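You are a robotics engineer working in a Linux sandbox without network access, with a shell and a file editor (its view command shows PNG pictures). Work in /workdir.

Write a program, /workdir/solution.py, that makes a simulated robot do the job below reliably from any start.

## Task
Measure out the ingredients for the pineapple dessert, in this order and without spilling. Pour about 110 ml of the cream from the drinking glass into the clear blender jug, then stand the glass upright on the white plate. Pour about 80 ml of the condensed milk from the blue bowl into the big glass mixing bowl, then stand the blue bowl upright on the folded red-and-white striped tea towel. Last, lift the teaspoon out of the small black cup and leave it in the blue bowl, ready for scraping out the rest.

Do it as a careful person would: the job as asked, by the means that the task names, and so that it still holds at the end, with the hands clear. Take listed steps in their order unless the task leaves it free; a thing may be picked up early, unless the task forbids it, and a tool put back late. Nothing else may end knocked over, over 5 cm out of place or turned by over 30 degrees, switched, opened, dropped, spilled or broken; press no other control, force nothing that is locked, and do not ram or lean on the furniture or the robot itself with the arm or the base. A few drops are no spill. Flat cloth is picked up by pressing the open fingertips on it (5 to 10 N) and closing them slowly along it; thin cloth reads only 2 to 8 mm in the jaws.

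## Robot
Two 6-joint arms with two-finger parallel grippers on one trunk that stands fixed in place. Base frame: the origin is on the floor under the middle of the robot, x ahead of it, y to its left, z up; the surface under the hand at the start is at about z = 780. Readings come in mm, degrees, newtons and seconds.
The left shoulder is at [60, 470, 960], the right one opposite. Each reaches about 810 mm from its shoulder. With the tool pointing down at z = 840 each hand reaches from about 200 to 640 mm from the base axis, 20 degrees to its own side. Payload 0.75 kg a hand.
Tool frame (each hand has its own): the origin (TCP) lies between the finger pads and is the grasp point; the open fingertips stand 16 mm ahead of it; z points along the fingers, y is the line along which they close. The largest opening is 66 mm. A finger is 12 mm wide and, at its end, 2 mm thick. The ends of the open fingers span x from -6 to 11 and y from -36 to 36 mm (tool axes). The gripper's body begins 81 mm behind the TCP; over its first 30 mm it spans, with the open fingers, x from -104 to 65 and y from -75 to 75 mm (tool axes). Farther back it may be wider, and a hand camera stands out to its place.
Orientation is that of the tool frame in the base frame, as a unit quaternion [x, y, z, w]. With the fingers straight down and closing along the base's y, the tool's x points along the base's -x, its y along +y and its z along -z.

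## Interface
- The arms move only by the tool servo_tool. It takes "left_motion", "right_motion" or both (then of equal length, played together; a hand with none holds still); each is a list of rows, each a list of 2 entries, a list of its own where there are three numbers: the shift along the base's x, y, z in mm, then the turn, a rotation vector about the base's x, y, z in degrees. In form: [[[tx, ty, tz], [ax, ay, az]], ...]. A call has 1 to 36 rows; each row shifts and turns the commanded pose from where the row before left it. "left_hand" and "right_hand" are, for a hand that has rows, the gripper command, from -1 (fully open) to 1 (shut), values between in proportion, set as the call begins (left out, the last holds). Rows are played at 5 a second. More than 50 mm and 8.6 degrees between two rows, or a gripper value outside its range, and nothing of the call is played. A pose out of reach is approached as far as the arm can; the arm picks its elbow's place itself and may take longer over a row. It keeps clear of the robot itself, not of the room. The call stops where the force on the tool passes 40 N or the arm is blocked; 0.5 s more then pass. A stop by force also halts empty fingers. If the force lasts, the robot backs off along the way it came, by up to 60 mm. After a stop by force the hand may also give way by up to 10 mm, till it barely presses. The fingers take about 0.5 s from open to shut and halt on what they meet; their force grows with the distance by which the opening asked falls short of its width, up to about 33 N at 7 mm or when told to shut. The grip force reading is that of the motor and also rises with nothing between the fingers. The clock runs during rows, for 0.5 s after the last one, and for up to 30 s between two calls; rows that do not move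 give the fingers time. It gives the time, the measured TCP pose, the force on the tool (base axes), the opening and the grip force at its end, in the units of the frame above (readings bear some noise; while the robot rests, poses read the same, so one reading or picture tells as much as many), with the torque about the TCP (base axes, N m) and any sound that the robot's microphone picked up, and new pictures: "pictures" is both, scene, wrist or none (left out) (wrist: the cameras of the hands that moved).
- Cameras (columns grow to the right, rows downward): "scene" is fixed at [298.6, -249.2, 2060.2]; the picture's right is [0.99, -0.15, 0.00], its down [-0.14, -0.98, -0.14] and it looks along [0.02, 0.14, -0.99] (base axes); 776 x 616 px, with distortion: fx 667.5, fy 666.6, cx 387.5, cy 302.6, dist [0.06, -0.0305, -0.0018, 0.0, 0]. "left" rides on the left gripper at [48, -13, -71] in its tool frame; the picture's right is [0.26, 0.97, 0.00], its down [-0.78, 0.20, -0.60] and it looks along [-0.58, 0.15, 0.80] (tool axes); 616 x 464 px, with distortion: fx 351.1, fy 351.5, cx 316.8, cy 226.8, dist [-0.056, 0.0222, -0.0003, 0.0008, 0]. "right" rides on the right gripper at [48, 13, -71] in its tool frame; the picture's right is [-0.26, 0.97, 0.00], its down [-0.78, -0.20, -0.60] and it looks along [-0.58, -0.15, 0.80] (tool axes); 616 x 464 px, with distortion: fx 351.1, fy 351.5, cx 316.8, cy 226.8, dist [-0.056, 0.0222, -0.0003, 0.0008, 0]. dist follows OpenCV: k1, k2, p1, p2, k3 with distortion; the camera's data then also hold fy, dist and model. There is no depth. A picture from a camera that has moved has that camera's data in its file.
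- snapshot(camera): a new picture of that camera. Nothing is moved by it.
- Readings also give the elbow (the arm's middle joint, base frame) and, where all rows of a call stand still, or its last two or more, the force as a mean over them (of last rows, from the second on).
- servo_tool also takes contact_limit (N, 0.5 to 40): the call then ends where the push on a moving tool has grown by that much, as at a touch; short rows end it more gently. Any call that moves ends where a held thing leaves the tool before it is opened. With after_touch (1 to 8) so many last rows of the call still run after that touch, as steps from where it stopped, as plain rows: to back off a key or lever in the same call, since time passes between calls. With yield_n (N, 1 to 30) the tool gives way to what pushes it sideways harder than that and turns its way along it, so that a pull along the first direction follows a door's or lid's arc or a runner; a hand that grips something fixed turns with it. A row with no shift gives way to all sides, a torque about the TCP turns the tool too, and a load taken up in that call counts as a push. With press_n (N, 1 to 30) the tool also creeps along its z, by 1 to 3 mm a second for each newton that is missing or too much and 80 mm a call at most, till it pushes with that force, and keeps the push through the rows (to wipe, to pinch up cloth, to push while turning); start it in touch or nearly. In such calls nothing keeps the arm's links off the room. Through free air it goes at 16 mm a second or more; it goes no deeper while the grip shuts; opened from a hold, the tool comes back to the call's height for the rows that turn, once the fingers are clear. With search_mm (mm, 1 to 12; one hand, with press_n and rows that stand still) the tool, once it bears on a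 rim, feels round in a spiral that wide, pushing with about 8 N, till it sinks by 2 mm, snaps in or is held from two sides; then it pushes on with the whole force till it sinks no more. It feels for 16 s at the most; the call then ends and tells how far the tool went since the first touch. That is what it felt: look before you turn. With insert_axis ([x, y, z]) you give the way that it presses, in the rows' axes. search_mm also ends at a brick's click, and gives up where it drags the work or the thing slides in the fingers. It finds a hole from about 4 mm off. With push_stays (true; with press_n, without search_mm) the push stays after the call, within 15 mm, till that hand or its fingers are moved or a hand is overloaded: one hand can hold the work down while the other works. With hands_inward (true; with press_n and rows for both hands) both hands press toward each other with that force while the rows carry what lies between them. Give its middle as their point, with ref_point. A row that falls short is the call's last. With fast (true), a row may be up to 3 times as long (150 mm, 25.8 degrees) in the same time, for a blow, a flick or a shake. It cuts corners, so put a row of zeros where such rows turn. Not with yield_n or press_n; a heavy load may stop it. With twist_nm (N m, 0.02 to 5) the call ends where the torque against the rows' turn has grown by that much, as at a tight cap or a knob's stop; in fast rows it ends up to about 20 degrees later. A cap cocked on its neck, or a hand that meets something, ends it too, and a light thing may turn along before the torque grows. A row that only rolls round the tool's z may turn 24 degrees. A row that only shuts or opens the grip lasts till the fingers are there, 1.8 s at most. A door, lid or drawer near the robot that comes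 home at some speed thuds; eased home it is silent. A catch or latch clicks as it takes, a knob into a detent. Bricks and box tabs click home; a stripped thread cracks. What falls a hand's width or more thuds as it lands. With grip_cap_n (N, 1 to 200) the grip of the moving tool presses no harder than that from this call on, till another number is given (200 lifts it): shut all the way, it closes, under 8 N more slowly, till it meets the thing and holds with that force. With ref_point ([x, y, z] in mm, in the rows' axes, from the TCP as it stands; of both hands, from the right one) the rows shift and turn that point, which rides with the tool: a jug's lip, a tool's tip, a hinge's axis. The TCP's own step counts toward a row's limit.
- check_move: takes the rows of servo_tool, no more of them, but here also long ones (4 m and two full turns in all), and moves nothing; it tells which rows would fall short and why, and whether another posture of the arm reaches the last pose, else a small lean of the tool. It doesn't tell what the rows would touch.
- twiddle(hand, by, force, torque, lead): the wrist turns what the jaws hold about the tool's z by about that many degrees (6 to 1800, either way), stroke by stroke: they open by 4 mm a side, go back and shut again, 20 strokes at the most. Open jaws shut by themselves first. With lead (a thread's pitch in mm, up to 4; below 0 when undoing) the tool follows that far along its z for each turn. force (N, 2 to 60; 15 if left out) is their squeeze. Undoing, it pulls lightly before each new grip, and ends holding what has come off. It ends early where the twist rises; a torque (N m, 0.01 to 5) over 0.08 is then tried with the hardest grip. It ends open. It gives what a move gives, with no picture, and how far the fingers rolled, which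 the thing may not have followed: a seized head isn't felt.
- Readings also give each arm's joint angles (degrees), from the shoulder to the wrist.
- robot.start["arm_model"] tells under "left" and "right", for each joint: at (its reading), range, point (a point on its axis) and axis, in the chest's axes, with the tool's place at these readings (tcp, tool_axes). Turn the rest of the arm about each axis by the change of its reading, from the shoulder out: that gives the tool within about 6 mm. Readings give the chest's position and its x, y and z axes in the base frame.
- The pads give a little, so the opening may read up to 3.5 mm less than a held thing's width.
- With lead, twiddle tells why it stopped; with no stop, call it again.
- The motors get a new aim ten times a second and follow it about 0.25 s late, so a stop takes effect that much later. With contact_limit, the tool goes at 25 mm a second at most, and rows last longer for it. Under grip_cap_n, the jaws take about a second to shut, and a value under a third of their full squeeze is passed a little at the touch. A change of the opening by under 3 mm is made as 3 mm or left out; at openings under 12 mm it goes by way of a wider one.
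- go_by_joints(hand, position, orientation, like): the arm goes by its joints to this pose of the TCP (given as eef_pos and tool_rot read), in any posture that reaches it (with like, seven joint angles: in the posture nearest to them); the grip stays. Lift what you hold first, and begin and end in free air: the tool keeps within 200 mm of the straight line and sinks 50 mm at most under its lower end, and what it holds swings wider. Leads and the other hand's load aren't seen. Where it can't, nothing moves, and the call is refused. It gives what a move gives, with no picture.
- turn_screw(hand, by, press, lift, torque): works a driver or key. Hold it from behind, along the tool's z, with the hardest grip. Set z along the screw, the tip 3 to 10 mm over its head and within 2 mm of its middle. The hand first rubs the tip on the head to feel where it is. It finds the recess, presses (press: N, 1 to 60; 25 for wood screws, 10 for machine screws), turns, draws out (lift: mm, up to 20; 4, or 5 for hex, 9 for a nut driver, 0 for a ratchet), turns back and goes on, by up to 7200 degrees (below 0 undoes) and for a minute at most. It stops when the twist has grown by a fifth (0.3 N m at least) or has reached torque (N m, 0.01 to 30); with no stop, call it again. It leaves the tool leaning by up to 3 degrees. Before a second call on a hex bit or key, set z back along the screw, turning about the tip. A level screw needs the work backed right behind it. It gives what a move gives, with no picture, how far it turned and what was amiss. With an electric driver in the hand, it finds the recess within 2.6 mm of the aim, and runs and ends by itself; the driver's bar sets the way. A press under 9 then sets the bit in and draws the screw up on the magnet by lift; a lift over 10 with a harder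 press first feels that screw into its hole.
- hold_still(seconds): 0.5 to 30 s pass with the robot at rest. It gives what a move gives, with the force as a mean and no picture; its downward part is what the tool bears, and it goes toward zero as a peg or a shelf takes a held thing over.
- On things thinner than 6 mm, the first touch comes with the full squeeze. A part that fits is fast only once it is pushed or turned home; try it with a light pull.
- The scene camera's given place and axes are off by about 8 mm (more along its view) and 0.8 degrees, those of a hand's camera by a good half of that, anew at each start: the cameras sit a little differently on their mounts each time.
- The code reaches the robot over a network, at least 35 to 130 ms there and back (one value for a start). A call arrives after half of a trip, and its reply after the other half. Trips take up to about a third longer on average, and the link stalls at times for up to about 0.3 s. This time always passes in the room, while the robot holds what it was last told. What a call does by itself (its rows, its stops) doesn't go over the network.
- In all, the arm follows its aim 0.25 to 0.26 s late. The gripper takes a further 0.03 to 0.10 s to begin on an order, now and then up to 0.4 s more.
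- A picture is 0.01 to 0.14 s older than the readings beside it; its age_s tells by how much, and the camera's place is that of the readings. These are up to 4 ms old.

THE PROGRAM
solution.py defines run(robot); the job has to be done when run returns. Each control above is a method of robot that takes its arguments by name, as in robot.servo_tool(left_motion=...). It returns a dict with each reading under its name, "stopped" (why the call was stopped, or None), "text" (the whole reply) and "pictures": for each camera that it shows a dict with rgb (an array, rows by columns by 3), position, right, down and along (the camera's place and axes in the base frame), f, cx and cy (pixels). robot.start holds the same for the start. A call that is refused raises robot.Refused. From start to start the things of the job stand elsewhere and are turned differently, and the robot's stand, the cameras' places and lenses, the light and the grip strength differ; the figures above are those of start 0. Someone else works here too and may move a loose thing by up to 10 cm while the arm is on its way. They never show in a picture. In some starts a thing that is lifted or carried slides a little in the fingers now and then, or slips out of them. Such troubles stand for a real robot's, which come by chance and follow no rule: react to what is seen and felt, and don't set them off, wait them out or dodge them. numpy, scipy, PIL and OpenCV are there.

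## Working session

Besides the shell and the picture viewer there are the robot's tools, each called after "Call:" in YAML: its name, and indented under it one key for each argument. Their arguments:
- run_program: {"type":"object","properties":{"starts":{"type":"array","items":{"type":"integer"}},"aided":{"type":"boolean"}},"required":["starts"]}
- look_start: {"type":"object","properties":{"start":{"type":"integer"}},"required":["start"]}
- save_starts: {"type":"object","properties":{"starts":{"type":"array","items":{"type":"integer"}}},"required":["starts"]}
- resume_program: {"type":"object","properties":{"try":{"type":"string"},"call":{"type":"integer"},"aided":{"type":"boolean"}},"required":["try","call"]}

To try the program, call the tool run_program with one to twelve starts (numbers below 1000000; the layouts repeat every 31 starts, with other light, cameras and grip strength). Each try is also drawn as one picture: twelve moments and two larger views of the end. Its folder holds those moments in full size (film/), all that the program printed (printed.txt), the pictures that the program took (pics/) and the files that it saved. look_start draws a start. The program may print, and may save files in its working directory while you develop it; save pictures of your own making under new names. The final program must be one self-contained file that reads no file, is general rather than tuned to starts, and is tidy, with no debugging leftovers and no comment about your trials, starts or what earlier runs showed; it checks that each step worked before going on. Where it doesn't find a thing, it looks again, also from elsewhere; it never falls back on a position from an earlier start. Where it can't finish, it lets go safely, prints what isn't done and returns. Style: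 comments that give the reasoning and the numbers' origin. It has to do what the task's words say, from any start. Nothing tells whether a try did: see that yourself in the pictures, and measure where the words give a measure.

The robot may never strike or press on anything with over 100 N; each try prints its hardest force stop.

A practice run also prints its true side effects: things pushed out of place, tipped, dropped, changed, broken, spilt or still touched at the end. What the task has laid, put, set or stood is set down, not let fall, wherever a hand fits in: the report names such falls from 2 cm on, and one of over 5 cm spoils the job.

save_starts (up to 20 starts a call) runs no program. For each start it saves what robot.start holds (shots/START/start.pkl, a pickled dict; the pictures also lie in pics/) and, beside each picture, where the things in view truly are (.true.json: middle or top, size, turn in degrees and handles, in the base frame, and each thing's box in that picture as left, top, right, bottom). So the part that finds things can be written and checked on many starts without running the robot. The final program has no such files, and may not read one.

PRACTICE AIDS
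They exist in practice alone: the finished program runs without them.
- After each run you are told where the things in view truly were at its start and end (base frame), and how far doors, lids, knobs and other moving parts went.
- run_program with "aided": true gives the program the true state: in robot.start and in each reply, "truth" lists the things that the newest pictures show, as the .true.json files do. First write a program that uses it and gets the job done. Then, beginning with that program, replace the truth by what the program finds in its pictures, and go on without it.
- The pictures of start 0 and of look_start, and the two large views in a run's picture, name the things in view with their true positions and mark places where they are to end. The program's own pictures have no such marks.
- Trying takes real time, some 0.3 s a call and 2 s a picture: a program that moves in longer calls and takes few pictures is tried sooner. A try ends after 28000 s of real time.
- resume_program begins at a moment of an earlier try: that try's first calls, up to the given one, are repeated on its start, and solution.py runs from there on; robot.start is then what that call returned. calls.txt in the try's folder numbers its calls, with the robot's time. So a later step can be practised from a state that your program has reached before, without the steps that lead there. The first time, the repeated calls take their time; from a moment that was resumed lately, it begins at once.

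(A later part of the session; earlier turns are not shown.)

Call:
run_program:
  starts: [0,1,3,7,12,16]
  aided: true

```text
start 0: the program ran to its end; ended at 1713 s after 550 calls; force stops 0; side effects: cream glass was dropped, not set down; picture: runs/018_start0/film.png
truly, at the start (base frame, mm): drinking glass middle [550.0, -385.0, 826.0], turned -105.0 degrees; blender jug middle [479.0, -186.0, 891.0], turned 170.0 degrees; side plate middle [291.0, -415.0, 790.0], turned 78.0 degrees; blue bowl middle [460.0, 60.0, 811.0], turned -90.0 degrees; glass mixing bowl middle [460.0, 260.0, 830.0], turned -90.0 degrees; folded tea towel middle [290.0, 50.0, 788.0], turned -90.0 degrees; teaspoon middle [592.0, 74.0, 834.0], turned -75.0 degrees; filler cap middle [320.0, 650.0, 801.0], turned -90.0 degrees; blender lid middle [320.0, 650.0, 792.0], turned -90.0 degrees
truly, at the end (base frame, mm): drinking glass middle [531.0, -290.0, 826.0], turned -4.0 degrees; blender jug middle [479.0, -186.0, 891.0], turned 170.0 degrees; side plate middle [291.0, -415.0, 790.0], turned 78.0 degrees; blue bowl middle [460.0, 60.0, 811.0], turned -90.0 degrees; glass mixing bowl middle [460.0, 260.0, 830.0], turned -90.0 degrees; folded tea towel middle [290.0, 50.0, 788.0], turned -90.0 degrees; teaspoon middle [592.0, 74.0, 834.0], turned -75.0 degrees; filler cap middle [320.0, 650.0, 801.0], turned -90.0 degrees; blender lid middle [320.0, 650.0, 792.0], turned -90.0 degrees; kitchen scale tare button middle [504.0, 665.0, 799.0], slid to -0.0 (shut 0.0, open 2.0); whisk middle [610.0, 585.0, 807.0], turned 2.0 degrees
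truly, parts that move: kitchen scale tare button slides from 0 (shut) to 2 (open) mm: -0 at the start, -0 to -0 on the way, -0 at the end; blender speed dial turns from 0 (shut) to 135 (open) degrees: 0 at the start, 0 to 0 on the way, 0 at the end; jug safety pin slides from 0 (shut) to 5 (open) mm: -0 at the start, -0 to -0 on the way, -0 at the end; pulse button slides from 0 (shut) to 3 (open) mm: -0 at the start, -0 to -0 on the way, -0 at the end
.90 5.10 -3.55
#482 down 868.90 7.00 -6.05
#483 down 868.90 8.70 -8.55
#489 travel 79.96
#492 spot drinking glass [ 530.6 -292.4  878.8] 0.91
#492 best grip the drinking glass 46.91 25
#492 travel 101.12
#495 standing p [-61.1 -19.2 224.4] ax [ 19.5   4.2 -53.7] lev 0.00 up [ 19.5   4.2 -53.7] share 0.97 0.00 333.01
#499 standing p [-13.6  -9.  103.5] ax [ 20.1   3.9 -53.5] lev 66.69 up [ 20.1   3.9 -53.5] share 0.88 1.00 61.96
#501 standing p [-14.5 -11.1 103.4] ax [ 20.1   4.5 -53.5] lev 66.72 up [ 20.1   4.5 -53.5] share 0.88 0.99 61.86
#501 RESULT drinking glass 113.19 112.72
#501 travel 98.75
#504 spot white plate [ 289.4 -419.   800. ] 1.00
#504 best grip the drinking glass 47.65 20
#504 travel 65.04
#508 standing p [-24.7  39.1  34.5] ax [ 32.7  -0.4 -47.1] lev 0.00 up [ 32.7  -0.4 -47.1] share 0.64 0.00 333.01
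#508 miss 55 3.60 [ 534.5 -292.   871.5]
#510 standing p [-11.6  37.8  15.6] ax [ 33.1  -0.9 -46.7] lev 0.00 up [ 33.1  -0.9 -46.7] share 0.60 0.00 333.01
#510 miss 30 0.95 [ 534.3 -292.2  871.6]
#513 standing p [  4.1  35.4 -11.7] ax [ 32.5  -1.4 -47.2] lev 0.00 up [ 32.5  -1.4 -47.2] share 0.42 0.00 333.01
#513 miss 0 4.25 [ 533.9 -295.2  872.3]
#518 standing p [  4.8  35.5 -14.5] ax [ 30.2  -2.9 -48.6] lev 0.00 up [ 30.2  -2.9 -48.6] share 0.41 0.00 333.01
#518 miss 0 6.25 [ 532.5 -300.5  873.3]
#521 standing p [ 5.3 38.2 -7.1] ax [ 30.8  -1.6 -48.3] lev 0.00 up [ 30.8  -1.6 -48.3] share 0.38 0.00 333.01
#521 miss 0 1.49 [ 532.9 -299.6  873.1]
#525 held p [13.3 31.7 -9.9] ax [ 43.5  -6.4 -36.7] lev 44.30 up [ 33.1  -0.6 -46.8] share 0.21 0.00 147.10 23.16
#528 held p [15.1 27.7 12.7] ax [ 47.3 -21.3 -24.3] lev 61.43 up [ 32.6  -0.2 -47.1] share 0.23 0.03 81.46 3.52
#531 held p [ 7.2 31.1 -5.7] ax [ 34.1  -3.4 -45.9] lev 55.42 up [ 32.7   0.4 -47.1] share 0.21 0.00 104.10 19.85
Trying again: cannot see how the drinking glass hangs.
Stopped: too many attempts with the drinking glass.
#532 travel 320.36
#534 down 923.70 -2.80 9.65
#535 down 921.90 -2.60 8.95
#536 down 921.60 -1.40 6.75
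#537 down 920.40 0.00 5.45
#538 down 919.10 -0.40 4.25
#539 down 918.10 -0.10 2.75
#540 down 916.20 0.40 2.15
#541 down 915.40 1.40 0.45
#542 down 914.80 2.70 -1.45
#543 down 914.30 2.60 -3.45
#544 down 912.10 4.10 -3.75
#549 travel 77.61
Not done: pouring the cream into the jug and standing the glass on the plate.
Not done: pouring the condensed milk into the mixing bowl and standing the blue bowl on the towel.
Not done: leaving the teaspoon in the blue bowl.

start 1: the program ran to its end; ended at 694 s after 249 calls; force stops 0; side effects: none; picture: runs/018_start1/film.png
truly, at the start (base frame, mm): drinking glass middle [527.0, -309.0, 826.0], turned 6.0 degrees; blender jug middle [430.0, -60.0, 891.0], turned -90.0 degrees; side plate middle [304.0, -320.0, 790.0], turned -179.0 degrees; blue bowl middle [460.0, 110.0, 811.0], turned -90.0 degrees; glass mixing bowl middle [460.0, 310.0, 830.0], turned -90.0 degrees; folded tea towel middle [290.0, 100.0, 788.0], turned -90.0 degrees; teaspoon middle [592.0, 124.0, 834.0], turned -75.0 degrees; filler cap middle [320.0, 700.0, 801.0], turned -90.0 degrees; blender lid middle [320.0, 700.0, 792.0], turned -90.0 degrees
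truly, at the end (base frame, mm): drinking glass middle [303.0, -318.0, 832.0], turned 32.0 degrees; blender jug middle [430.0, -60.0, 891.0], turned -90.0 degrees; side plate middle [304.0, -320.0, 790.0], turned -179.0 degrees; blue bowl middle [277.0, 101.0, 827.0], turned -101.0 degrees; glass mixing bowl middle [460.0, 310.0, 830.0], turned -90.0 degrees; folded tea towel middle [290.0, 100.0, 788.0], turned -90.0 degrees; teaspoon middle [283.0, 144.0, 845.0], turned -94.0 degrees; whisk middle [610.0, 635.0, 807.0], turned 2.0 degrees
truly, parts that move: blender speed dial turns from 0 (shut) to 135 (open) degrees: 0 at the start, 0 to 0 on the way, 0 at the end; pulse button slides from 0 (shut) to 3 (open) mm: -0 at the start, -0 to -0 on the way, -0 at the end
9.3 12.7] ax [ 29.8  20.  -44.7] lev 32.00 up [ 30.6  20.4 -43.9] share 0.40 0.38 137.50 20.72
#189 down 869.80 4.40 1.70
#190 down 867.40 4.30 1.60
#191 down 865.10 3.00 1.40
#192 down 862.60 4.40 1.40
#193 down 860.10 4.50 1.40
#194 down 858.40 5.20 0.60
#195 down 857.40 6.40 -0.90
#196 down 857.40 10.60 -3.40
#200 best grip the blue bowl 34.16 -55
#200 travel 58.85
#202 standing p [-46.3  23.4 178.7] ax [ 32.1  17.4 -44.2] lev 0.00 up [ 32.1  17.4 -44.2] share 0.78 0.00 475.13
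#205 standing p [-29.7   8.6 139.3] ax [ 30.7  19.8 -44.2] lev 31.98 up [ 30.7  19.8 -44.2] share 0.83 1.00 137.65
#207 standing p [-31.1  11.2 137.1] ax [ 31.   19.4 -44.1] lev 31.96 up [ 31.   19.4 -44.1] share 0.83 0.99 137.78
#207 RESULT blue bowl 87.08 82.67
#207 travel 100.50
#210 spot tea towel [261.5 106.4 798. ] 0.43
Poured 83 ml from the blue bowl.
#210 travel 301.39
#212 spot black cup [606.7 103.3 836. ] 0.92
#213 spot saucepan [761.6 135.9 878. ] 0.99
#213 spot mixing bowl [465.5 315.3 881. ] 1.00
#213 spot blender jug [ 443.   -71.5 1001. ] 0.59
#214 find 1.00 [585.4 182.6 881. ] [-10.6  42.6  36.8]
#214 best grip the teaspoon 21.43 
#214 grip [  0. -30.   0.]
#214 travel 77.46
#217 spoon 1.00 [567.6 183.2 868. ] [-8.2 43.1 36.8]
#219 spoon 1.00 [574.3 180.6 865. ] [-8.7 43.  36.8]
#219 miss 55 9.59 [574.3 180.6 865. ]
#221 spoon 1.00 [575.9 177.3 868.1] [-9.6 42.8 36.8]
#221 miss 30 4.77 [575.9 177.3 868.1]
#223 spoon 1.00 [578.3 174.  872.7] [-9.7 42.8 36.8]
#223 miss 0 6.60 [578.3 174.  872.7]
#225 spoon 1.00 [578.3 174.6 874.3] [-9.8 42.8 36.8]
#225 miss 0 2.22 [578.3 174.6 874.3]
#228 best lay down the teaspoon 40.71 
#228 lay [80 32]
#228 carry [[-40.   0.   0.] 0.50 0] 25.76
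#232 standing p [  0.3  28.6 143.5] ax [ 33.2  -4.3 -46.5] lev 0.00 up [ 33.2  -4.3 -46.5] share 0.59 0.00 [268.4 123.1 846.5]
#232 best lay down the teaspoon 36.96 
#232 lay [80 36]
#232 carry [[0. 0. 0.] 0 0] 29.90
#235 standing p [ 29.6  -1.8 128.9] ax [ 28.   -1.9 -50. ] lev 0.00 up [ 28.   -1.9 -50. ] share 0.49 0.00 [269.4 121.  844.5]
#238 standing p [49.8  0.2 90.6] ax [ 27.8  -2.5 -50. ] lev 0.00 up [ 27.8  -2.5 -50. ] share 0.42 0.00 [268.6 112.9 846.8]
#240 standing p [56.3  0.1 68.8] ax [ 22.4  -1.4 -52.7] lev 0.00 up [ 22.4  -1.4 -52.7] share 0.24 0.00 [270.1 108.7 845.7]
#245 best grip the blue bowl 12.39 -65
#245 travel 73.98
#248 standing p [ -6.4  33.3 140.6] ax [ 30.2  19.2 -44.7] lev 0.00 up [ 30.2  19.2 -44.7] share 0.55 0.00 [293.7 107.8 867.6]
#248 travel 90.36
Done.

start 3: the program ran to its end; ended at 917 s after 350 calls; force stops 0; side effects: none; picture: runs/018_start3/film.png
truly, at the start (base frame, mm): drinking glass middle [484.0, -286.0, 826.0], turned 7.0 degrees; blender jug middle [430.0, -110.0, 891.0], turned -90.0 degrees; side plate middle [287.0, -421.0, 790.0], turned -5.0 degrees; blue bowl middle [460.0, 60.0, 811.0], turned -90.0 degrees; glass mixing bowl middle [470.0, 289.0, 830.0], turned 87.0 degrees; folded tea towel middle [290.0, 50.0, 788.0], turned -90.0 degrees; teaspoon middle [592.0, 74.0, 834.0], turned -75.0 degrees; filler cap middle [320.0, 650.0, 801.0], turned -90.0 degrees; blender lid middle [320.0, 650.0, 792.0], turned -90.0 degrees
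truly, at the end (base frame, mm): drinking glass middle [287.0, -416.0, 832.0], turned 36.0 degrees; blender jug middle [430.0, -110.0, 891.0], turned -90.0 degrees; side plate middle [287.0, -421.0, 790.0], turned -5.0 degrees; blue bowl middle [295.0, 46.0, 827.0], turned -87.0 degrees; glass mixing bowl middle [470.0, 289.0, 830.0], turned 87.0 degrees; folded tea towel middle [290.0, 50.0, 788.0], turned -90.0 degrees; teaspoon middle [322.0, 70.0, 842.0], turned -157.0 degrees; filler cap middle [320.0, 650.0, 801.0], turned -90.0 degrees; blender lid middle [320.0, 650.0, 792.0], turned -90.0 degrees
truly, parts that move: kitchen scale tare button slides from 0 (shut) to 2 (open) mm: -0 at the start, -0 to -0 on the way, -0 at the end; blender speed dial turns from 0 (shut) to 135 (open) degrees: 0 at the start, 0 to 0 on the way, 0 at the end; jug safety pin slides from 0 (shut) to 5 (open) mm: -0 at the start, -0 to -0 on the way, -0 at the end; pulse button slides from 0 (shut) to 3 (open) mm: -0 at the start, -0 to -0 on the way, -0 at the end
.6 798. ] 0.24
#279 best uncover the tea towel 24.78 
#279 carry [[0. 0. 0.] 0 0] 48.00
#283 spot tea towel [280.9  46.7 798. ] 0.66
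#283 carry [[0. 0. 0.] 0 0] 48.00
#287 held p [-4.8 59.5 12.9] ax [ 30.6  19.4 -44.4] lev 31.11 up [ 31.3  19.7 -43.8] share 0.41 0.40 144.77 20.02
#290 down 868.10 3.70 0.56
#291 down 865.90 3.70 0.26
#292 down 863.10 2.20 0.56
#293 down 860.30 4.50 0.86
#294 down 858.20 4.60 0.46
#295 down 855.50 4.10 0.66
#296 down 853.50 3.60 0.16
#297 down 851.00 3.80 0.16
#298 down 848.60 4.70 0.06
#299 down 846.40 4.40 -0.24
#300 down 845.60 5.70 -1.94
#301 down 845.40 9.90 -4.24
#305 best grip the blue bowl 20.42 -60
#305 travel 57.73
#307 standing p [-50.5  31.7 185.7] ax [ 31.8  17.2 -44.5] lev 0.00 up [ 31.8  17.2 -44.5] share 0.77 0.00 475.13
#310 standing p [-30.8   4.5 150.9] ax [ 30.4  20.3 -44.2] lev 30.91 up [ 30.4  20.3 -44.2] share 0.84 0.96 146.38
#312 standing p [-32.2   6.8 147.7] ax [ 30.8  20.1 -43.9] lev 30.91 up [ 30.8  20.1 -43.9] share 0.83 0.93 146.44
#312 RESULT blue bowl 76.77 75.72
#312 travel 107.33
#315 spot tea towel [305.6  45.2 798. ] 0.45
Poured 76 ml from the blue bowl.
#315 travel 319.92
#317 spot black cup [587.7  42.8 836. ] 0.83
#318 spot saucepan [745.8  70.6 878. ] 0.80
#318 spot mixing bowl [459.5 283.3 881. ] 0.95
#318 spot blender jug [ 421.4 -131.2 1001. ] 0.68
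#319 find 1.00 [569.8 123.3 881. ] [-7.6 43.2 36.8]
#319 best grip the teaspoon 25.60 
#319 grip [  5.2 -29.7  19.5]
#319 travel 77.55
#322 spoon 1.00 [579.4 124.  886.6] [-11.4  42.4  36.8]
#324 spoon 1.00 [576.9 122.  889.6] [-10.4  42.6  36.8]
#324 miss 55 4.57 [576.9 122.  889.6]
#326 spoon 1.00 [577.2 121.7 889.1] [-10.7  42.6  36.8]
#326 miss 30 2.23 [577.2 121.7 889.1]
#328 spoon 1.00 [577.6 121.7 886.5] [-10.8  42.5  36.8]
#328 miss 0 1.53 [577.6 121.7 886.5]
#331 best lay down the teaspoon 40.00 
#331 lay [30 36]
#331 carry [[-28.3  28.3   0. ] 0 0] 27.17
#335 standing p [ 23.6  12.  125.1] ax [ 20.  -15.7 -51.3] lev 0.00 up [ 20.  -15.7 -51.3] share 0.51 0.00 [296.1  43.8 860.9]
#338 standing p [43.2  1.7 92.7] ax [ 21.7 -14.8 -50.9] lev 0.00 up [ 21.7 -14.8 -50.9] share 0.45 0.00 [296.2  44.4 859.4]
#340 standing p [54.  -5.3 70.7] ax [ 21.2 -14.7 -51.1] lev 0.00 up [ 21.2 -14.7 -51.1] share 0.39 0.00 [295.9  45.3 858.7]
#346 best grip the blue bowl 26.01 -60
#346 travel 65.36
#349 standing p [-41.4   8.5 145.3] ax [ 30.2  18.8 -45. ] lev 0.00 up [ 30.2  18.8 -45. ] share 0.89 0.00 [287.3  40.4 857.3]
#349 travel 111.15
Done.

start 7: the program ran to its end; ended at 1032 s after 372 calls; force stops 0; side effects: blue bowl tipped; spilled 154 ml or g; blue bowl was dropped, not set down; something was spilt; picture: runs/018_start7/film.png
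truly, at the start (base frame, mm): drinking glass middle [589.0, -256.0, 826.0], turned 60.0 degrees; blender jug middle [430.0, -60.0, 891.0], turned -90.0 degrees; side plate middle [331.0, -314.0, 790.0], turned -82.0 degrees; blue bowl middle [460.0, 110.0, 811.0], turned -90.0 degrees; glass mixing bowl middle [524.0, 308.0, 830.0], turned 1.0 degrees; folded tea towel middle [290.0, 100.0, 788.0], turned -90.0 degrees; teaspoon middle [592.0, 124.0, 834.0], turned -75.0 degrees; filler cap middle [320.0, 700.0, 801.0], turned -90.0 degrees; blender lid middle [320.0, 700.0, 792.0], turned -90.0 degrees
truly, at the end (base frame, mm): drinking glass middle [328.0, -308.0, 832.0], turned 105.0 degrees; blender jug middle [430.0, -60.0, 891.0], turned -90.0 degrees; side plate middle [331.0, -314.0, 790.0], turned -82.0 degrees; blue bowl middle [453.0, 228.0, 831.0], turned -70.0 degrees; glass mixing bowl middle [581.0, 339.0, 830.0], turned 4.0 degrees; folded tea towel middle [290.0, 100.0, 788.0], turned -90.0 degrees; teaspoon middle [592.0, 124.0, 834.0], turned -75.0 degrees; filler cap middle [320.0, 700.0, 801.0], turned -90.0 degrees; blender lid middle [320.0, 700.0, 792.0], turned -90.0 degrees; kitchen scale tare button middle [504.0, 715.0, 799.0], slid to -0.0 (shut 0.0, open 2.0); whisk middle [610.0, 635.0, 807.0], turned 2.0 degrees
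truly, parts that move: kitchen scale tare button slides from 0 (shut) to 2 (open) mm: -0 at the start, -0 to -0 on the way, -0 at the end; blender speed dial turns from 0 (shut) to 135 (open) degrees: 0 at the start, 0 to 0 on the way, 0 at the end; pulse button slides from 0 (shut) to 3 (open) mm: -0 at the start, -0 to -0 on the way, -0 at the end
.8] share 0.33 0.00 475.13
#312 travel 90.86
#315 spot blue bowl [461.6 212.2 841. ] 0.38
#315 best grip the blue bowl 34.04 -25
#315 travel 125.95
#318 standing p [-111.6   12.2  192.6] ax [ 31.   19.4 -44.1] lev 0.00 up [ 31.   19.4 -44.1] share 0.09 0.00 475.13
#318 travel 126.75
#321 spot blue bowl [461.4 212.4 841. ] 0.38
#321 best grip the blue bowl 34.04 -25
#321 travel 66.29
#324 standing p [-54.1 -16.9 182.3] ax [ 31.8  20.8 -42.9] lev 0.00 up [ 31.8  20.8 -42.9] share 0.29 0.00 475.13
#324 travel 66.29
#327 spot blue bowl [461.6 212.2 841. ] 0.38
Trying again: cannot read the level in the blue bowl.
#328 travel 319.75
#330 spot blue bowl [461.4 213.  841. ] 0.38
#330 best grip the blue bowl 34.04 -25
#330 travel 90.35
#333 standing p [-84.9  -8.3 193.1] ax [ 32.1  20.  -43.1] lev 0.00 up [ 32.1  20.  -43.1] share 0.32 0.00 475.13
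#333 travel 90.86
#336 spot blue bowl [461.6 212.2 841. ] 0.38
#336 best grip the blue bowl 34.04 -25
#336 travel 125.95
#339 standing p [-114.5    7.7  199.9] ax [ 30.4  20.  -44.2] lev 0.00 up [ 30.4  20.  -44.2] share 0.08 0.00 475.13
#339 travel 126.75
#342 spot blue bowl [461.4 212.7 841. ] 0.38
#342 best grip the blue bowl 34.04 -25
#342 travel 66.29
#345 standing p [-56.6 -16.2 189.8] ax [ 30.7  21.  -43.6] lev 0.00 up [ 30.7  21.  -43.6] share 0.30 0.00 475.13
#345 travel 66.29
#348 spot blue bowl [461.6 212.2 841. ] 0.38
Trying again: cannot read the level in the blue bowl.
#349 travel 319.75
#351 spot blue bowl [461.5 211.9 841. ] 0.38
#351 best grip the blue bowl 34.04 -25
#351 travel 90.35
#354 standing p [-84.3  -5.6 197. ] ax [ 31.3  19.5 -43.9] lev 0.00 up [ 31.3  19.5 -43.9] share 0.33 0.00 475.13
#354 travel 90.86
#357 spot blue bowl [461.6 212.2 841. ] 0.38
#357 best grip the blue bowl 34.04 -25
#357 travel 125.95
#360 standing p [-114.8    7.9  201.3] ax [ 30.8  20.2 -43.9] lev 0.00 up [ 30.8  20.2 -43.9] share 0.08 0.00 475.13
#360 travel 126.75
#363 spot blue bowl [461.5 212.4 841. ] 0.38
#363 best grip the blue bowl 34.04 -25
#363 travel 66.29
#366 standing p [-51.4 -16.7 170.1] ax [ 32.2  22.  -42. ] lev 0.00 up [ 32.2  22.  -42. ] share 0.27 0.00 475.13
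#366 travel 66.29
#369 spot blue bowl [461.6 212.2 841. ] 0.37
Trying again: cannot read the level in the blue bowl.
Stopped: too many attempts with the blue bowl.
#370 travel 319.75
#372 travel 319.76
Not done: pouring the condensed milk into the mixing bowl and standing the blue bowl on the towel.
Not done: leaving the teaspoon in the blue bowl.

start 12: the program ran to its end; ended at 866 s after 299 calls; force stops 0; side effects: none; picture: runs/018_start12/film.png
truly, at the start (base frame, mm): drinking glass middle [500.0, -315.0, 826.0], turned 57.0 degrees; blender jug middle [430.0, -60.0, 891.0], turned -90.0 degrees; side plate middle [305.0, -316.0, 790.0], turned -105.0 degrees; blue bowl middle [460.0, 110.0, 811.0], turned -90.0 degrees; glass mixing bowl middle [345.0, 349.0, 830.0], turned 93.0 degrees; folded tea towel middle [290.0, 100.0, 788.0], turned -90.0 degrees; teaspoon middle [592.0, 124.0, 834.0], turned -75.0 degrees; filler cap middle [320.0, 700.0, 801.0], turned -90.0 degrees; blender lid middle [320.0, 700.0, 792.0], turned -90.0 degrees
truly, at the end (base frame, mm): drinking glass middle [304.0, -313.0, 832.0], turned 91.0 degrees; blender jug middle [430.0, -60.0, 891.0], turned -90.0 degrees; side plate middle [305.0, -316.0, 790.0], turned -105.0 degrees; blue bowl middle [291.0, 103.0, 827.0], turned -101.0 degrees; glass mixing bowl middle [345.0, 349.0, 830.0], turned 92.0 degrees; folded tea towel middle [290.0, 100.0, 788.0], turned -90.0 degrees; teaspoon middle [327.0, 117.0, 843.0], turned -158.0 degrees; filler cap middle [320.0, 700.0, 801.0], turned -90.0 degrees; blender lid middle [320.0, 700.0, 792.0], turned -90.0 degrees; kitchen scale tare button middle [504.0, 715.0, 799.0], slid to -0.0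 (shut 0.0, open 2.0); whisk middle [610.0, 635.0, 807.0], turned 2.0 degrees
truly, parts that move: kitchen scale tare button slides from 0 (shut) to 2 (open) mm: -0 at the start, -0 to -0 on the way, -0 at the end; blender speed dial turns from 0 (shut) to 135 (open) degrees: 0 at the start, 0 to 0 on the way, 0 at the end; jug safety pin slides from 0 (shut) to 5 (open) mm: -0 at the start, -0 to -0 on the way, -0 at the end; pulse button slides from 0 (shut) to 3 (open) mm: -0 at the start, -0 to -0 on the way, -0 at the end
down 865.10 5.30 0.35
#233 down 862.30 4.60 0.65
#234 down 859.90 4.80 0.55
#235 down 858.10 4.60 -0.15
#236 down 854.30 4.20 1.15
#237 down 852.70 5.90 0.25
#238 down 852.40 7.40 -1.95
#239 down 851.40 10.90 -3.45
#243 best grip the blue bowl 29.69 -60
#243 travel 59.65
#245 standing p [-42.3  29.2 186.3] ax [ 32.7  16.9 -43.9] lev 0.00 up [ 32.7  16.9 -43.9] share 0.75 0.00 475.13
#248 standing p [-36.8   8.6 142.5] ax [ 31.8  19.8 -43.4] lev 31.88 up [ 31.8  19.8 -43.4] share 0.84 1.00 138.44
#250 standing p [-34.8  11.5 140. ] ax [ 31.3  19.2 -44. ] lev 31.89 up [ 31.3  19.2 -44. ] share 0.84 1.00 138.36
#250 RESULT blue bowl 82.65 81.19
#250 travel 103.68
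#253 spot tea towel [262.5  88.8 798. ] 0.61
Poured 81 ml from the blue bowl.
#253 travel 262.70
#255 spot black cup [600.4  83.1 836. ] 0.93
#256 spot saucepan [757.2 112.8 878. ] 1.00
#256 spot mixing bowl [345.1 340.6 881. ] 0.99
#256 spot blender jug [ 429.6  -90.6 1001. ] 0.65
#257 find 1.00 [581.1 166.4 881. ] [-10.6  42.6  36.8]
#257 best grip the teaspoon 38.67 
#257 grip [  0. -20.   0.]
#257 travel 86.37
#260 spoon 0.97 [575.  177.9 867. ] [-13.2  41.8  36.8]
#262 spoon 1.00 [574.5 172.4 864.3] [-12.8  42.   36.8]
#262 miss 55 6.50 [574.5 172.4 864.3]
#265 spoon 1.00 [573.4 171.1 869.2] [-12.7  42.   36.8]
#265 miss 30 6.01 [573.4 171.1 869.2]
#267 spoon 1.00 [572.9 169.7 873.5] [-12.7  42.   36.8]
#267 miss 0 3.90 [572.9 169.7 873.5]
#272 spoon 1.00 [572.8 169.7 874.5] [-12.8  42.   36.8]
#272 miss 0 4.84 [572.8 169.7 874.5]
#276 spoon 1.00 [572.9 170.1 875. ] [-12.8  42.   36.8]
#276 miss 0 1.58 [572.9 170.1 875. ]
#278 best lay down the teaspoon 39.66 
#278 lay [30 36]
#278 carry [[0. 0. 0.] 0 0] 27.86
#283 standing p [-21.2   6.7 141.1] ax [ 34.7   0.  -45.6] lev 0.00 up [ 34.7   0.  -45.6] share 0.68 0.00 [299.5 107.9 849.9]
#283 best lay down the teaspoon 29.46 
#283 lay [20 36]
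#283 carry [[0. 0. 0.] 0 0] 28.67
#286 standing p [  7.1  -0.8 131.7] ax [ 35.   -0.5 -45.3] lev 0.00 up [ 35.   -0.5 -45.3] share 0.50 0.00 [297.9 106.5 848.6]
#288 standing p [31.5 -0.9 99.6] ax [ 34.8   0.4 -45.5] lev 0.00 up [ 34.8   0.4 -45.5] share 0.42 0.00 [294.5 106.1 848.5]
#290 standing p [45.4 -0.2 74.7] ax [ 34.8   0.7 -45.5] lev 0.00 up [ 34.8   0.7 -45.5] share 0.36 0.00 [292.1 106.3 848.5]
#295 best grip the blue bowl 14.77 -55
#295 travel 43.32
#298 standing p [-30.3  36.  115.5] ax [ 31.5  17.4 -44.6] lev 0.00 up [ 31.5  17.4 -44.6] share 0.68 0.00 [289.   90.5 868. ]
#298 travel 88.86
Done.

start 16: the program ran to its end; ended at 801 s after 340 calls; force stops 0; side effects: none; picture: runs/018_start16/film.png
truly, at the start (base frame, mm): drinking glass middle [621.0, -324.0, 826.0], turned 146.0 degrees; blender jug middle [387.0, -109.0, 891.0], turned 168.0 degrees; side plate middle [356.0, -378.0, 790.0], turned -3.0 degrees; blue bowl middle [510.0, 110.0, 811.0], turned -90.0 degrees; glass mixing bowl middle [510.0, 310.0, 830.0], turned -90.0 degrees; folded tea towel middle [340.0, 100.0, 788.0], turned -90.0 degrees; teaspoon middle [642.0, 124.0, 834.0], turned -75.0 degrees; filler cap middle [370.0, 700.0, 801.0], turned -90.0 degrees; blender lid middle [370.0, 700.0, 792.0], turned -90.0 degrees
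truly, at the end (base frame, mm): drinking glass middle [593.0, -292.0, 826.0], turned 160.0 degrees; blender jug middle [387.0, -109.0, 891.0], turned 168.0 degrees; side plate middle [356.0, -378.0, 790.0], turned -3.0 degrees; blue bowl middle [510.0, 110.0, 811.0], turned -90.0 degrees; glass mixing bowl middle [510.0, 310.0, 830.0], turned -90.0 degrees; folded tea towel middle [340.0, 100.0, 788.0], turned -90.0 degrees; teaspoon middle [642.0, 124.0, 834.0], turned -75.0 degrees; filler cap middle [370.0, 700.0, 801.0], turned -90.0 degrees; blender lid middle [370.0, 700.0, 792.0], turned -90.0 degrees; kitchen scale tare button middle [554.0, 715.0, 799.0], slid to -0.0 (shut 0.0, open 2.0)
truly, parts that move: kitchen scale tare button slides from 0 (shut) to 2 (open) mm: -0 at the start, -0 to -0 on the way, -0 at the end; blender speed dial turns from 0 (shut) to 135 (open) degrees: 0 at the start, 0 to 0 on the way, 0 at the end
] share 0.33 0.00 333.01
#266 miss 55 19.74 [ 589.6 -284.   867.8]
#271 standing p [-16.   60.1  10.3] ax [ 33.2  -0.1 -46.7] lev 0.00 up [ 33.2  -0.1 -46.7] share 0.25 0.00 333.01
#271 miss 30 24.39 [ 590.2 -282.6  868.2]
Trying again: the drinking glass is no longer where it was.
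#275 travel 89.91
#278 spot drinking glass [ 594.9 -291.9  868.2] 0.92
#278 best grip the drinking glass 47.85 -15
#278 travel 178.17
#281 standing p [-73.8  48.9 190.6] ax [ 21.2   2.1 -53.2] lev 0.00 up [ 21.2   2.1 -53.2] share 0.70 0.00 333.01
#286 standing p [-19.   12.3  85.3] ax [ 20.2   5.1 -53.4] lev 47.08 up [ 20.2   5.1 -53.4] share 0.95 0.97 136.24
#291 standing p [-22.   16.2  86.7] ax [ 20.6   6.  -53.1] lev 47.15 up [ 20.6   6.  -53.1] share 0.88 0.98 135.97
#291 RESULT drinking glass 55.27 55.00
#291 best grip the drinking glass 47.96 -15
#291 travel 71.82
#297 standing p [-23.5  55.7  32.1] ax [ 31.5  -1.2 -47.8] lev 0.00 up [ 31.5  -1.2 -47.8] share 0.35 0.00 333.01
#297 miss 55 19.19 [ 590.1 -284.2  867.8]
#302 standing p [-14.8  61.3  11.3] ax [ 32.4  -1.9 -47.2] lev 0.00 up [ 32.4  -1.9 -47.2] share 0.25 0.00 333.01
#302 miss 30 25.01 [ 591.  -282.2  865.3]
Trying again: the drinking glass is no longer where it was.
#306 travel 91.08
#309 spot drinking glass [ 596.4 -292.9  865.3] 0.93
#309 best grip the drinking glass 47.84 -15
#309 travel 178.71
#312 standing p [-71.6  45.1 187.6] ax [ 20.7   2.1 -53.4] lev 0.00 up [ 20.7   2.1 -53.4] share 0.73 0.00 333.01
#317 standing p [-16.   13.1  82. ] ax [ 20.1   4.8 -53.5] lev 46.88 up [ 20.1   4.8 -53.5] share 0.87 0.97 136.99
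#322 standing p [-22.   18.2  87.7] ax [ 20.6   5.7 -53.1] lev 47.19 up [ 20.6   5.7 -53.1] share 0.86 0.98 135.80
#322 RESULT drinking glass 55.00 54.70
#322 best grip the drinking glass 47.96 -15
#322 travel 71.82
#328 standing p [-23.6  57.   30.2] ax [ 31.9  -0.9 -47.6] lev 0.00 up [ 31.9  -0.9 -47.6] share 0.33 0.00 333.01
#328 miss 55 21.00 [ 589.8 -284.   868.3]
#333 standing p [-14.1  61.7  11.8] ax [ 32.8  -1.8 -46.9] lev 0.00 up [ 32.8  -1.8 -46.9] share 0.25 0.00 333.01
#333 miss 30 25.20 [ 591.  -281.9  865.6]
Trying again: the drinking glass is no longer where it was.
Stopped: too many attempts with the drinking glass.
#334 travel 320.36
#339 travel 90.86
Not done: pouring the cream into the jug and standing the glass on the plate.
Not done: pouring the condensed milk into the mixing bowl and standing the blue bowl on the towel.
Not done: leaving the teaspoon in the blue bowl.
```

View /workdir/runs/018_start1/film.png

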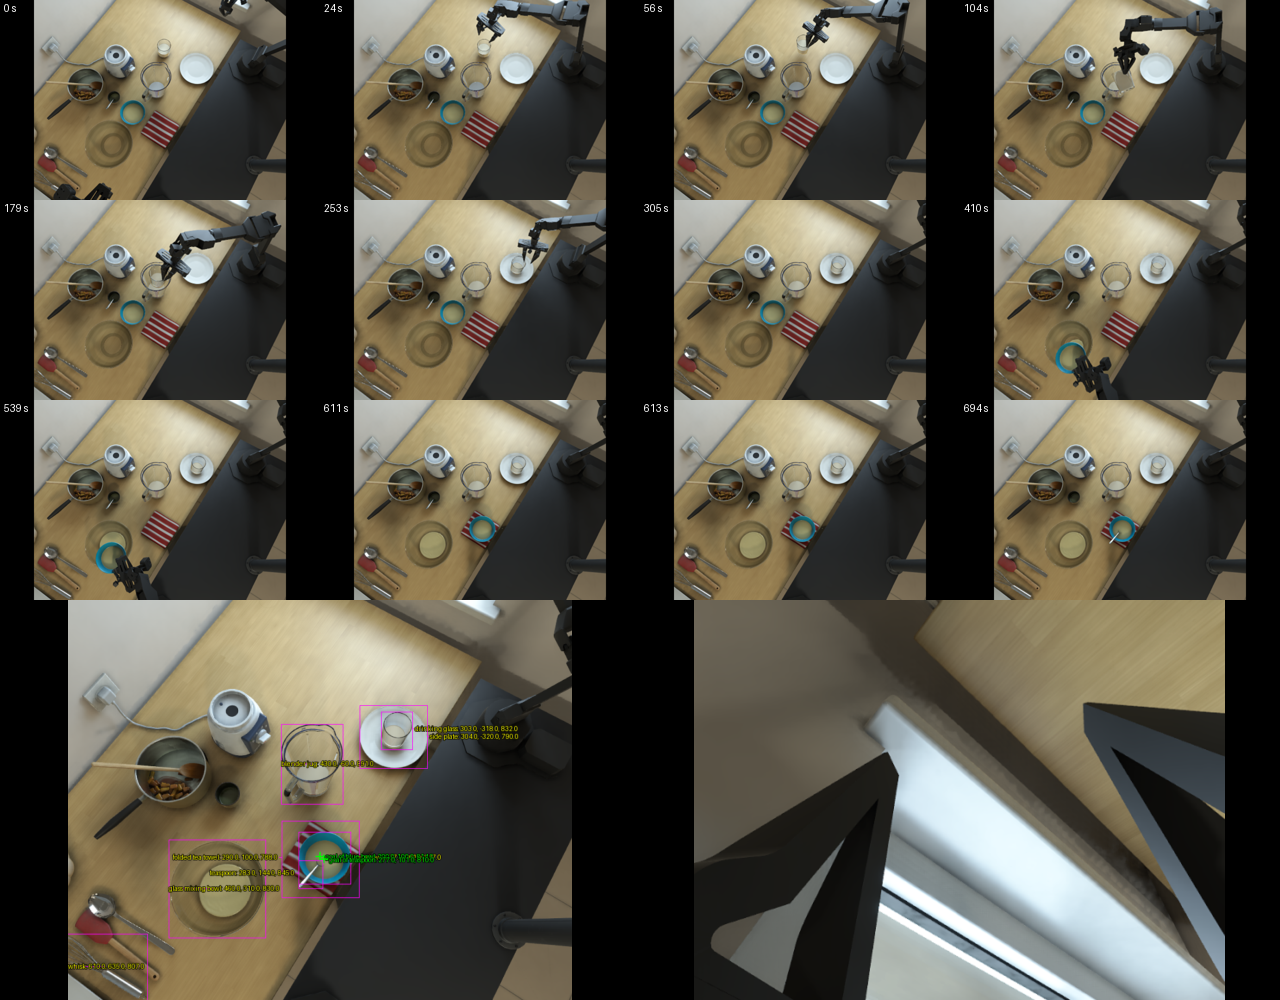

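```bash
cd /workdir; cat > dev/br.sh <<'E'
#!/bin/bash
# brief log: run, from, to
grep -vE " (down|travel|best|spot) " /workdir/runs/$1/printed.txt | awk -v a=${2:-0} -v b=${3:-9999} '{ if ($1 ~ /^#/) {n=substr($1,2)+0}; if (n>=a && n<=b) print }' | sed -E 's/ up \[[^]]*\]//; s/ lev 0.00//; s/ 0.00 (333.01|475.13)//; s/\[ +/[/g; s/ +/ /g' | cut -c1-150
E
chmod +x dev/br.sh; dev/br.sh 018_start7 100 260
```

```text
#100 carry [[-28.3 -28.3 0. ] 0 0] 33.70
#106 carry [[0. 0. 0.] 0 0] 48.00
#108 held p [3.7 37.1 1.4] ax [10.4 3.4 -56.2] lev 73.73 share 0.19 0.37 36.36 17.28
#127 standing p [-48.3 -5.8 191.2] ax [19.6 3.6 -53.7] share 0.96
#130 standing p [-17.8 -6.3 82.4] ax [20.7 5.6 -53.1] lev 75.46 share 0.96 0.68 30.16
#132 standing p [-14.4 -5.3 82.2] ax [20.3 5.1 -53.3] lev 75.32 share 0.96 0.70 30.66
#132 RESULT drinking glass 118.82 123.12
Poured 123 ml from the drinking glass.
#139 standing p [-56.7 24.9 194.1] ax [33.1 17. -43.5] share 0.78
#141 standing p [-30.2 13.3 148.4] ax [33.3 17. -43.4] lev 22.61 share 0.84 0.91 220.95
#144 standing p [-32. 12.7 143.5] ax [30.9 19.8 -44. ] lev 22.61 share 0.83 0.92 220.95
#148 standing p [-34.9 65. 54.5] ax [30.8 19.4 -44.3] share 0.43
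#148 miss 55 5.53 [460.7 119.6 839. ]
#152 standing p [-22.7 60.3 29.8] ax [30.8 19.6 -44.2] share 0.46
#152 miss 30 2.18 [460.6 119.1 839.3]
#155 standing p [-6.3 60. 7.5] ax [31. 19.3 -44.1] share 0.46
#155 miss 0 1.18 [460.4 119. 839.1]
#160 held p [-3.1 60.2 10.8] ax [31.9 18.1 -44. ] lev 23.20 share 0.44 0.42 215.26 21.24
#162 carry [[0. 40. 0.] 0 0] 25.73
#165 carry [[0. 0. 0.] 0 0] 38.70
#167 held p [-3.7 59.6 16.4] ax [26.4 19.5 -46.9] lev 22.38 share 0.36 0.42 223.15 18.26
#178 held p [-3.6 59.6 16.1] ax [26.3 19.5 -47. ] lev 25.21 share 0.36 0.42 196.35 18.56
#178 stage 25.45 poured 24.60 short 55.40 lead -2.23
#189 held p [-4.3 59.2 20.7] ax [23.8 20.3 -48. ] lev 27.65 share 0.34 0.42 174.28 15.30
#189 stage 29.70 poured 22.07 short 33.33 lead -4.22
Trying again: the blue bowl has slid too far out of the fingers.
#189 carry [[0. 0. 0.] 0 0] 7.20
#193 held p [-4.2 59.2 20.5] ax [23.7 20.6 -47.9] lev 28.14 share 0.33 0.43 170.01 15.75
#217 standing p [-53.2 24.5 198.1] ax [30.5 19.5 -44.4] share 0.76
#219 standing p [-32.5 12.6 145.4] ax [31. 19.8 -44. ] lev 28.01 share 0.83 0.84 171.11
#221 standing p [-32.2 12.2 142.8] ax [31. 19.8 -43.9] lev 28.01 share 0.84 0.87 171.14
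#221 RESULT blue bowl 46.67 49.83
#225 standing p [-35.2 62. 55. ] ax [30.8 19.3 -44.3] share 0.45
#225 miss 55 3.65 [462. 118.9 839.9]
#228 standing p [-22. 60.7 30.1] ax [31.1 18.9 -44.2] share 0.46
#228 miss 30 1.82 [461.8 118.7 839.8]
#231 standing p [-5.8 58.9 6.2] ax [30.8 19.1 -44.4] share 0.44
#231 miss 0 1.81 [461.4 118.6 839.4]
#236 held p [-4. 59.6 10.3] ax [30.7 19.1 -44.5] lev 28.10 share 0.42 0.41 170.31 22.18
#238 carry [[0. 40. 0.] 0 0] 25.49
#240 STOPPED stopped in row 9 (left hand): the held thing left the tool; the commanded pose is now the measured one
Trying again: the load slipped out of the left hand.
#249 standing p [-85.2 -8.6 189.2] ax [30.8 21.1 -43.4] share 0.29
#255 standing p [-113.9 13.6 195.9] ax [30.9 19.7 -44.1] share 0.09
```

```bash
cd /workdir/dev; cat tr.py | head -30; python3 tr.py 018_start7 left 231-241; sed -n 234,243p ../runs/018_start7/calls.txt | cut -c1-250
```

```text
from util import *
LOG,NOTES=pickle.load(open(rundir(sys.argv[1])+'/log.pkl','rb')); side=sys.argv[2]; a,b=map(int,sys.argv[3].split('-'))
aim=None
for i,e in enumerate(LOG):
    r=e['reply']
    if 'time_s' not in r: continue
    T=pose(r[side+'_eef_pos'],Rotation.from_quat(r[side+'_tool_rot']).as_matrix())
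    if aim is None: aim=T
    for sh,ro in e['kw'].get(side+'_motion',[]): aim=stepped(aim,np.array(sh),np.array(ro))
    if r.get('stopped'): aim=T
    if a<=i+1<=b: print(i+1,'%.1f'%r['time_s'],e['where'][:22].ljust(22),T[:3,3],'aim-',*step_between(T,aim),'F',np.array(r[side+'_ft_force']),'w',r[side+'_width'],r[side+'_gripper_force'],'STOP'*bool(r.get('stopped')))
232 616.5 play<shut_on<pick      [425.1 163.3 827. ] aim- [ 4.  -2.7  0.5] [-0.2 -1.2  0.4] F [-7.   8.5  3.1] w 4.5 32.7 
233 618.6 play<follow<reach<brin [420.2 168.9 839.9] aim- [ 7.  -7.4 22.8] [-2.3 -2.8  0.4] F [  3.1  -1.  -13. ] w 4.5 33.3 
234 620.4 play<follow<reach<brin [422.7 164.8 861.5] aim- [ 7.4 -7.9 23.5] [-2.7 -2.9  0.4] F [  1.3   0.2 -12.9] w 4.5 33.0 
235 625.9 wait<check_hold<pick   [423.2 163.5 863.5] aim- [ 6.9 -6.6 21.5] [-2.5 -2.8  0.4] F [  3.4  -2.1 -11.5] w 4.5 33.3 
237 627.5 play<follow<reach<brin [422.7 160.3 871.9] aim- [ 7.2 -2.4 19.2] [-2.2 -2.4  0.1] F [  8.3 -15.6 -10.1] w 4.5 33.5 
239 630.9 play<follow<reach<carr [424.1 200.3 962.2] aim- [ 5.8 -2.4 21.2] [-2.4 -2.8  0.3] F [  1.2  -1.  -13. ] w 4.5 32.9 
240 633.6 play<follow<reach<carr [441.3 270.3 974. ] aim- [0. 0. 0.] [-0. -0. -0.] F [-2.3  3.2 -1.7] w 0.0 25.6 STOP
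241 634.9 play<release<withdraw< [441.4 270.2 974.1] aim- [-0.1  0.1 -0.1] [-0. -0. -0.] F [-2.3  3.  -1.3] w 19.9 0.0 
234 625.9 s hold_still
235 626.0 s snapshot
236 627.5 s servo_tool
237 627.6 s snapshot
238 630.9 s servo_tool
239 633.6 s servo_tool
240 634.9 s servo_tool
241 636.3 s servo_tool
242 639.2 s servo_tool
243 647.3 s servo_tool
```

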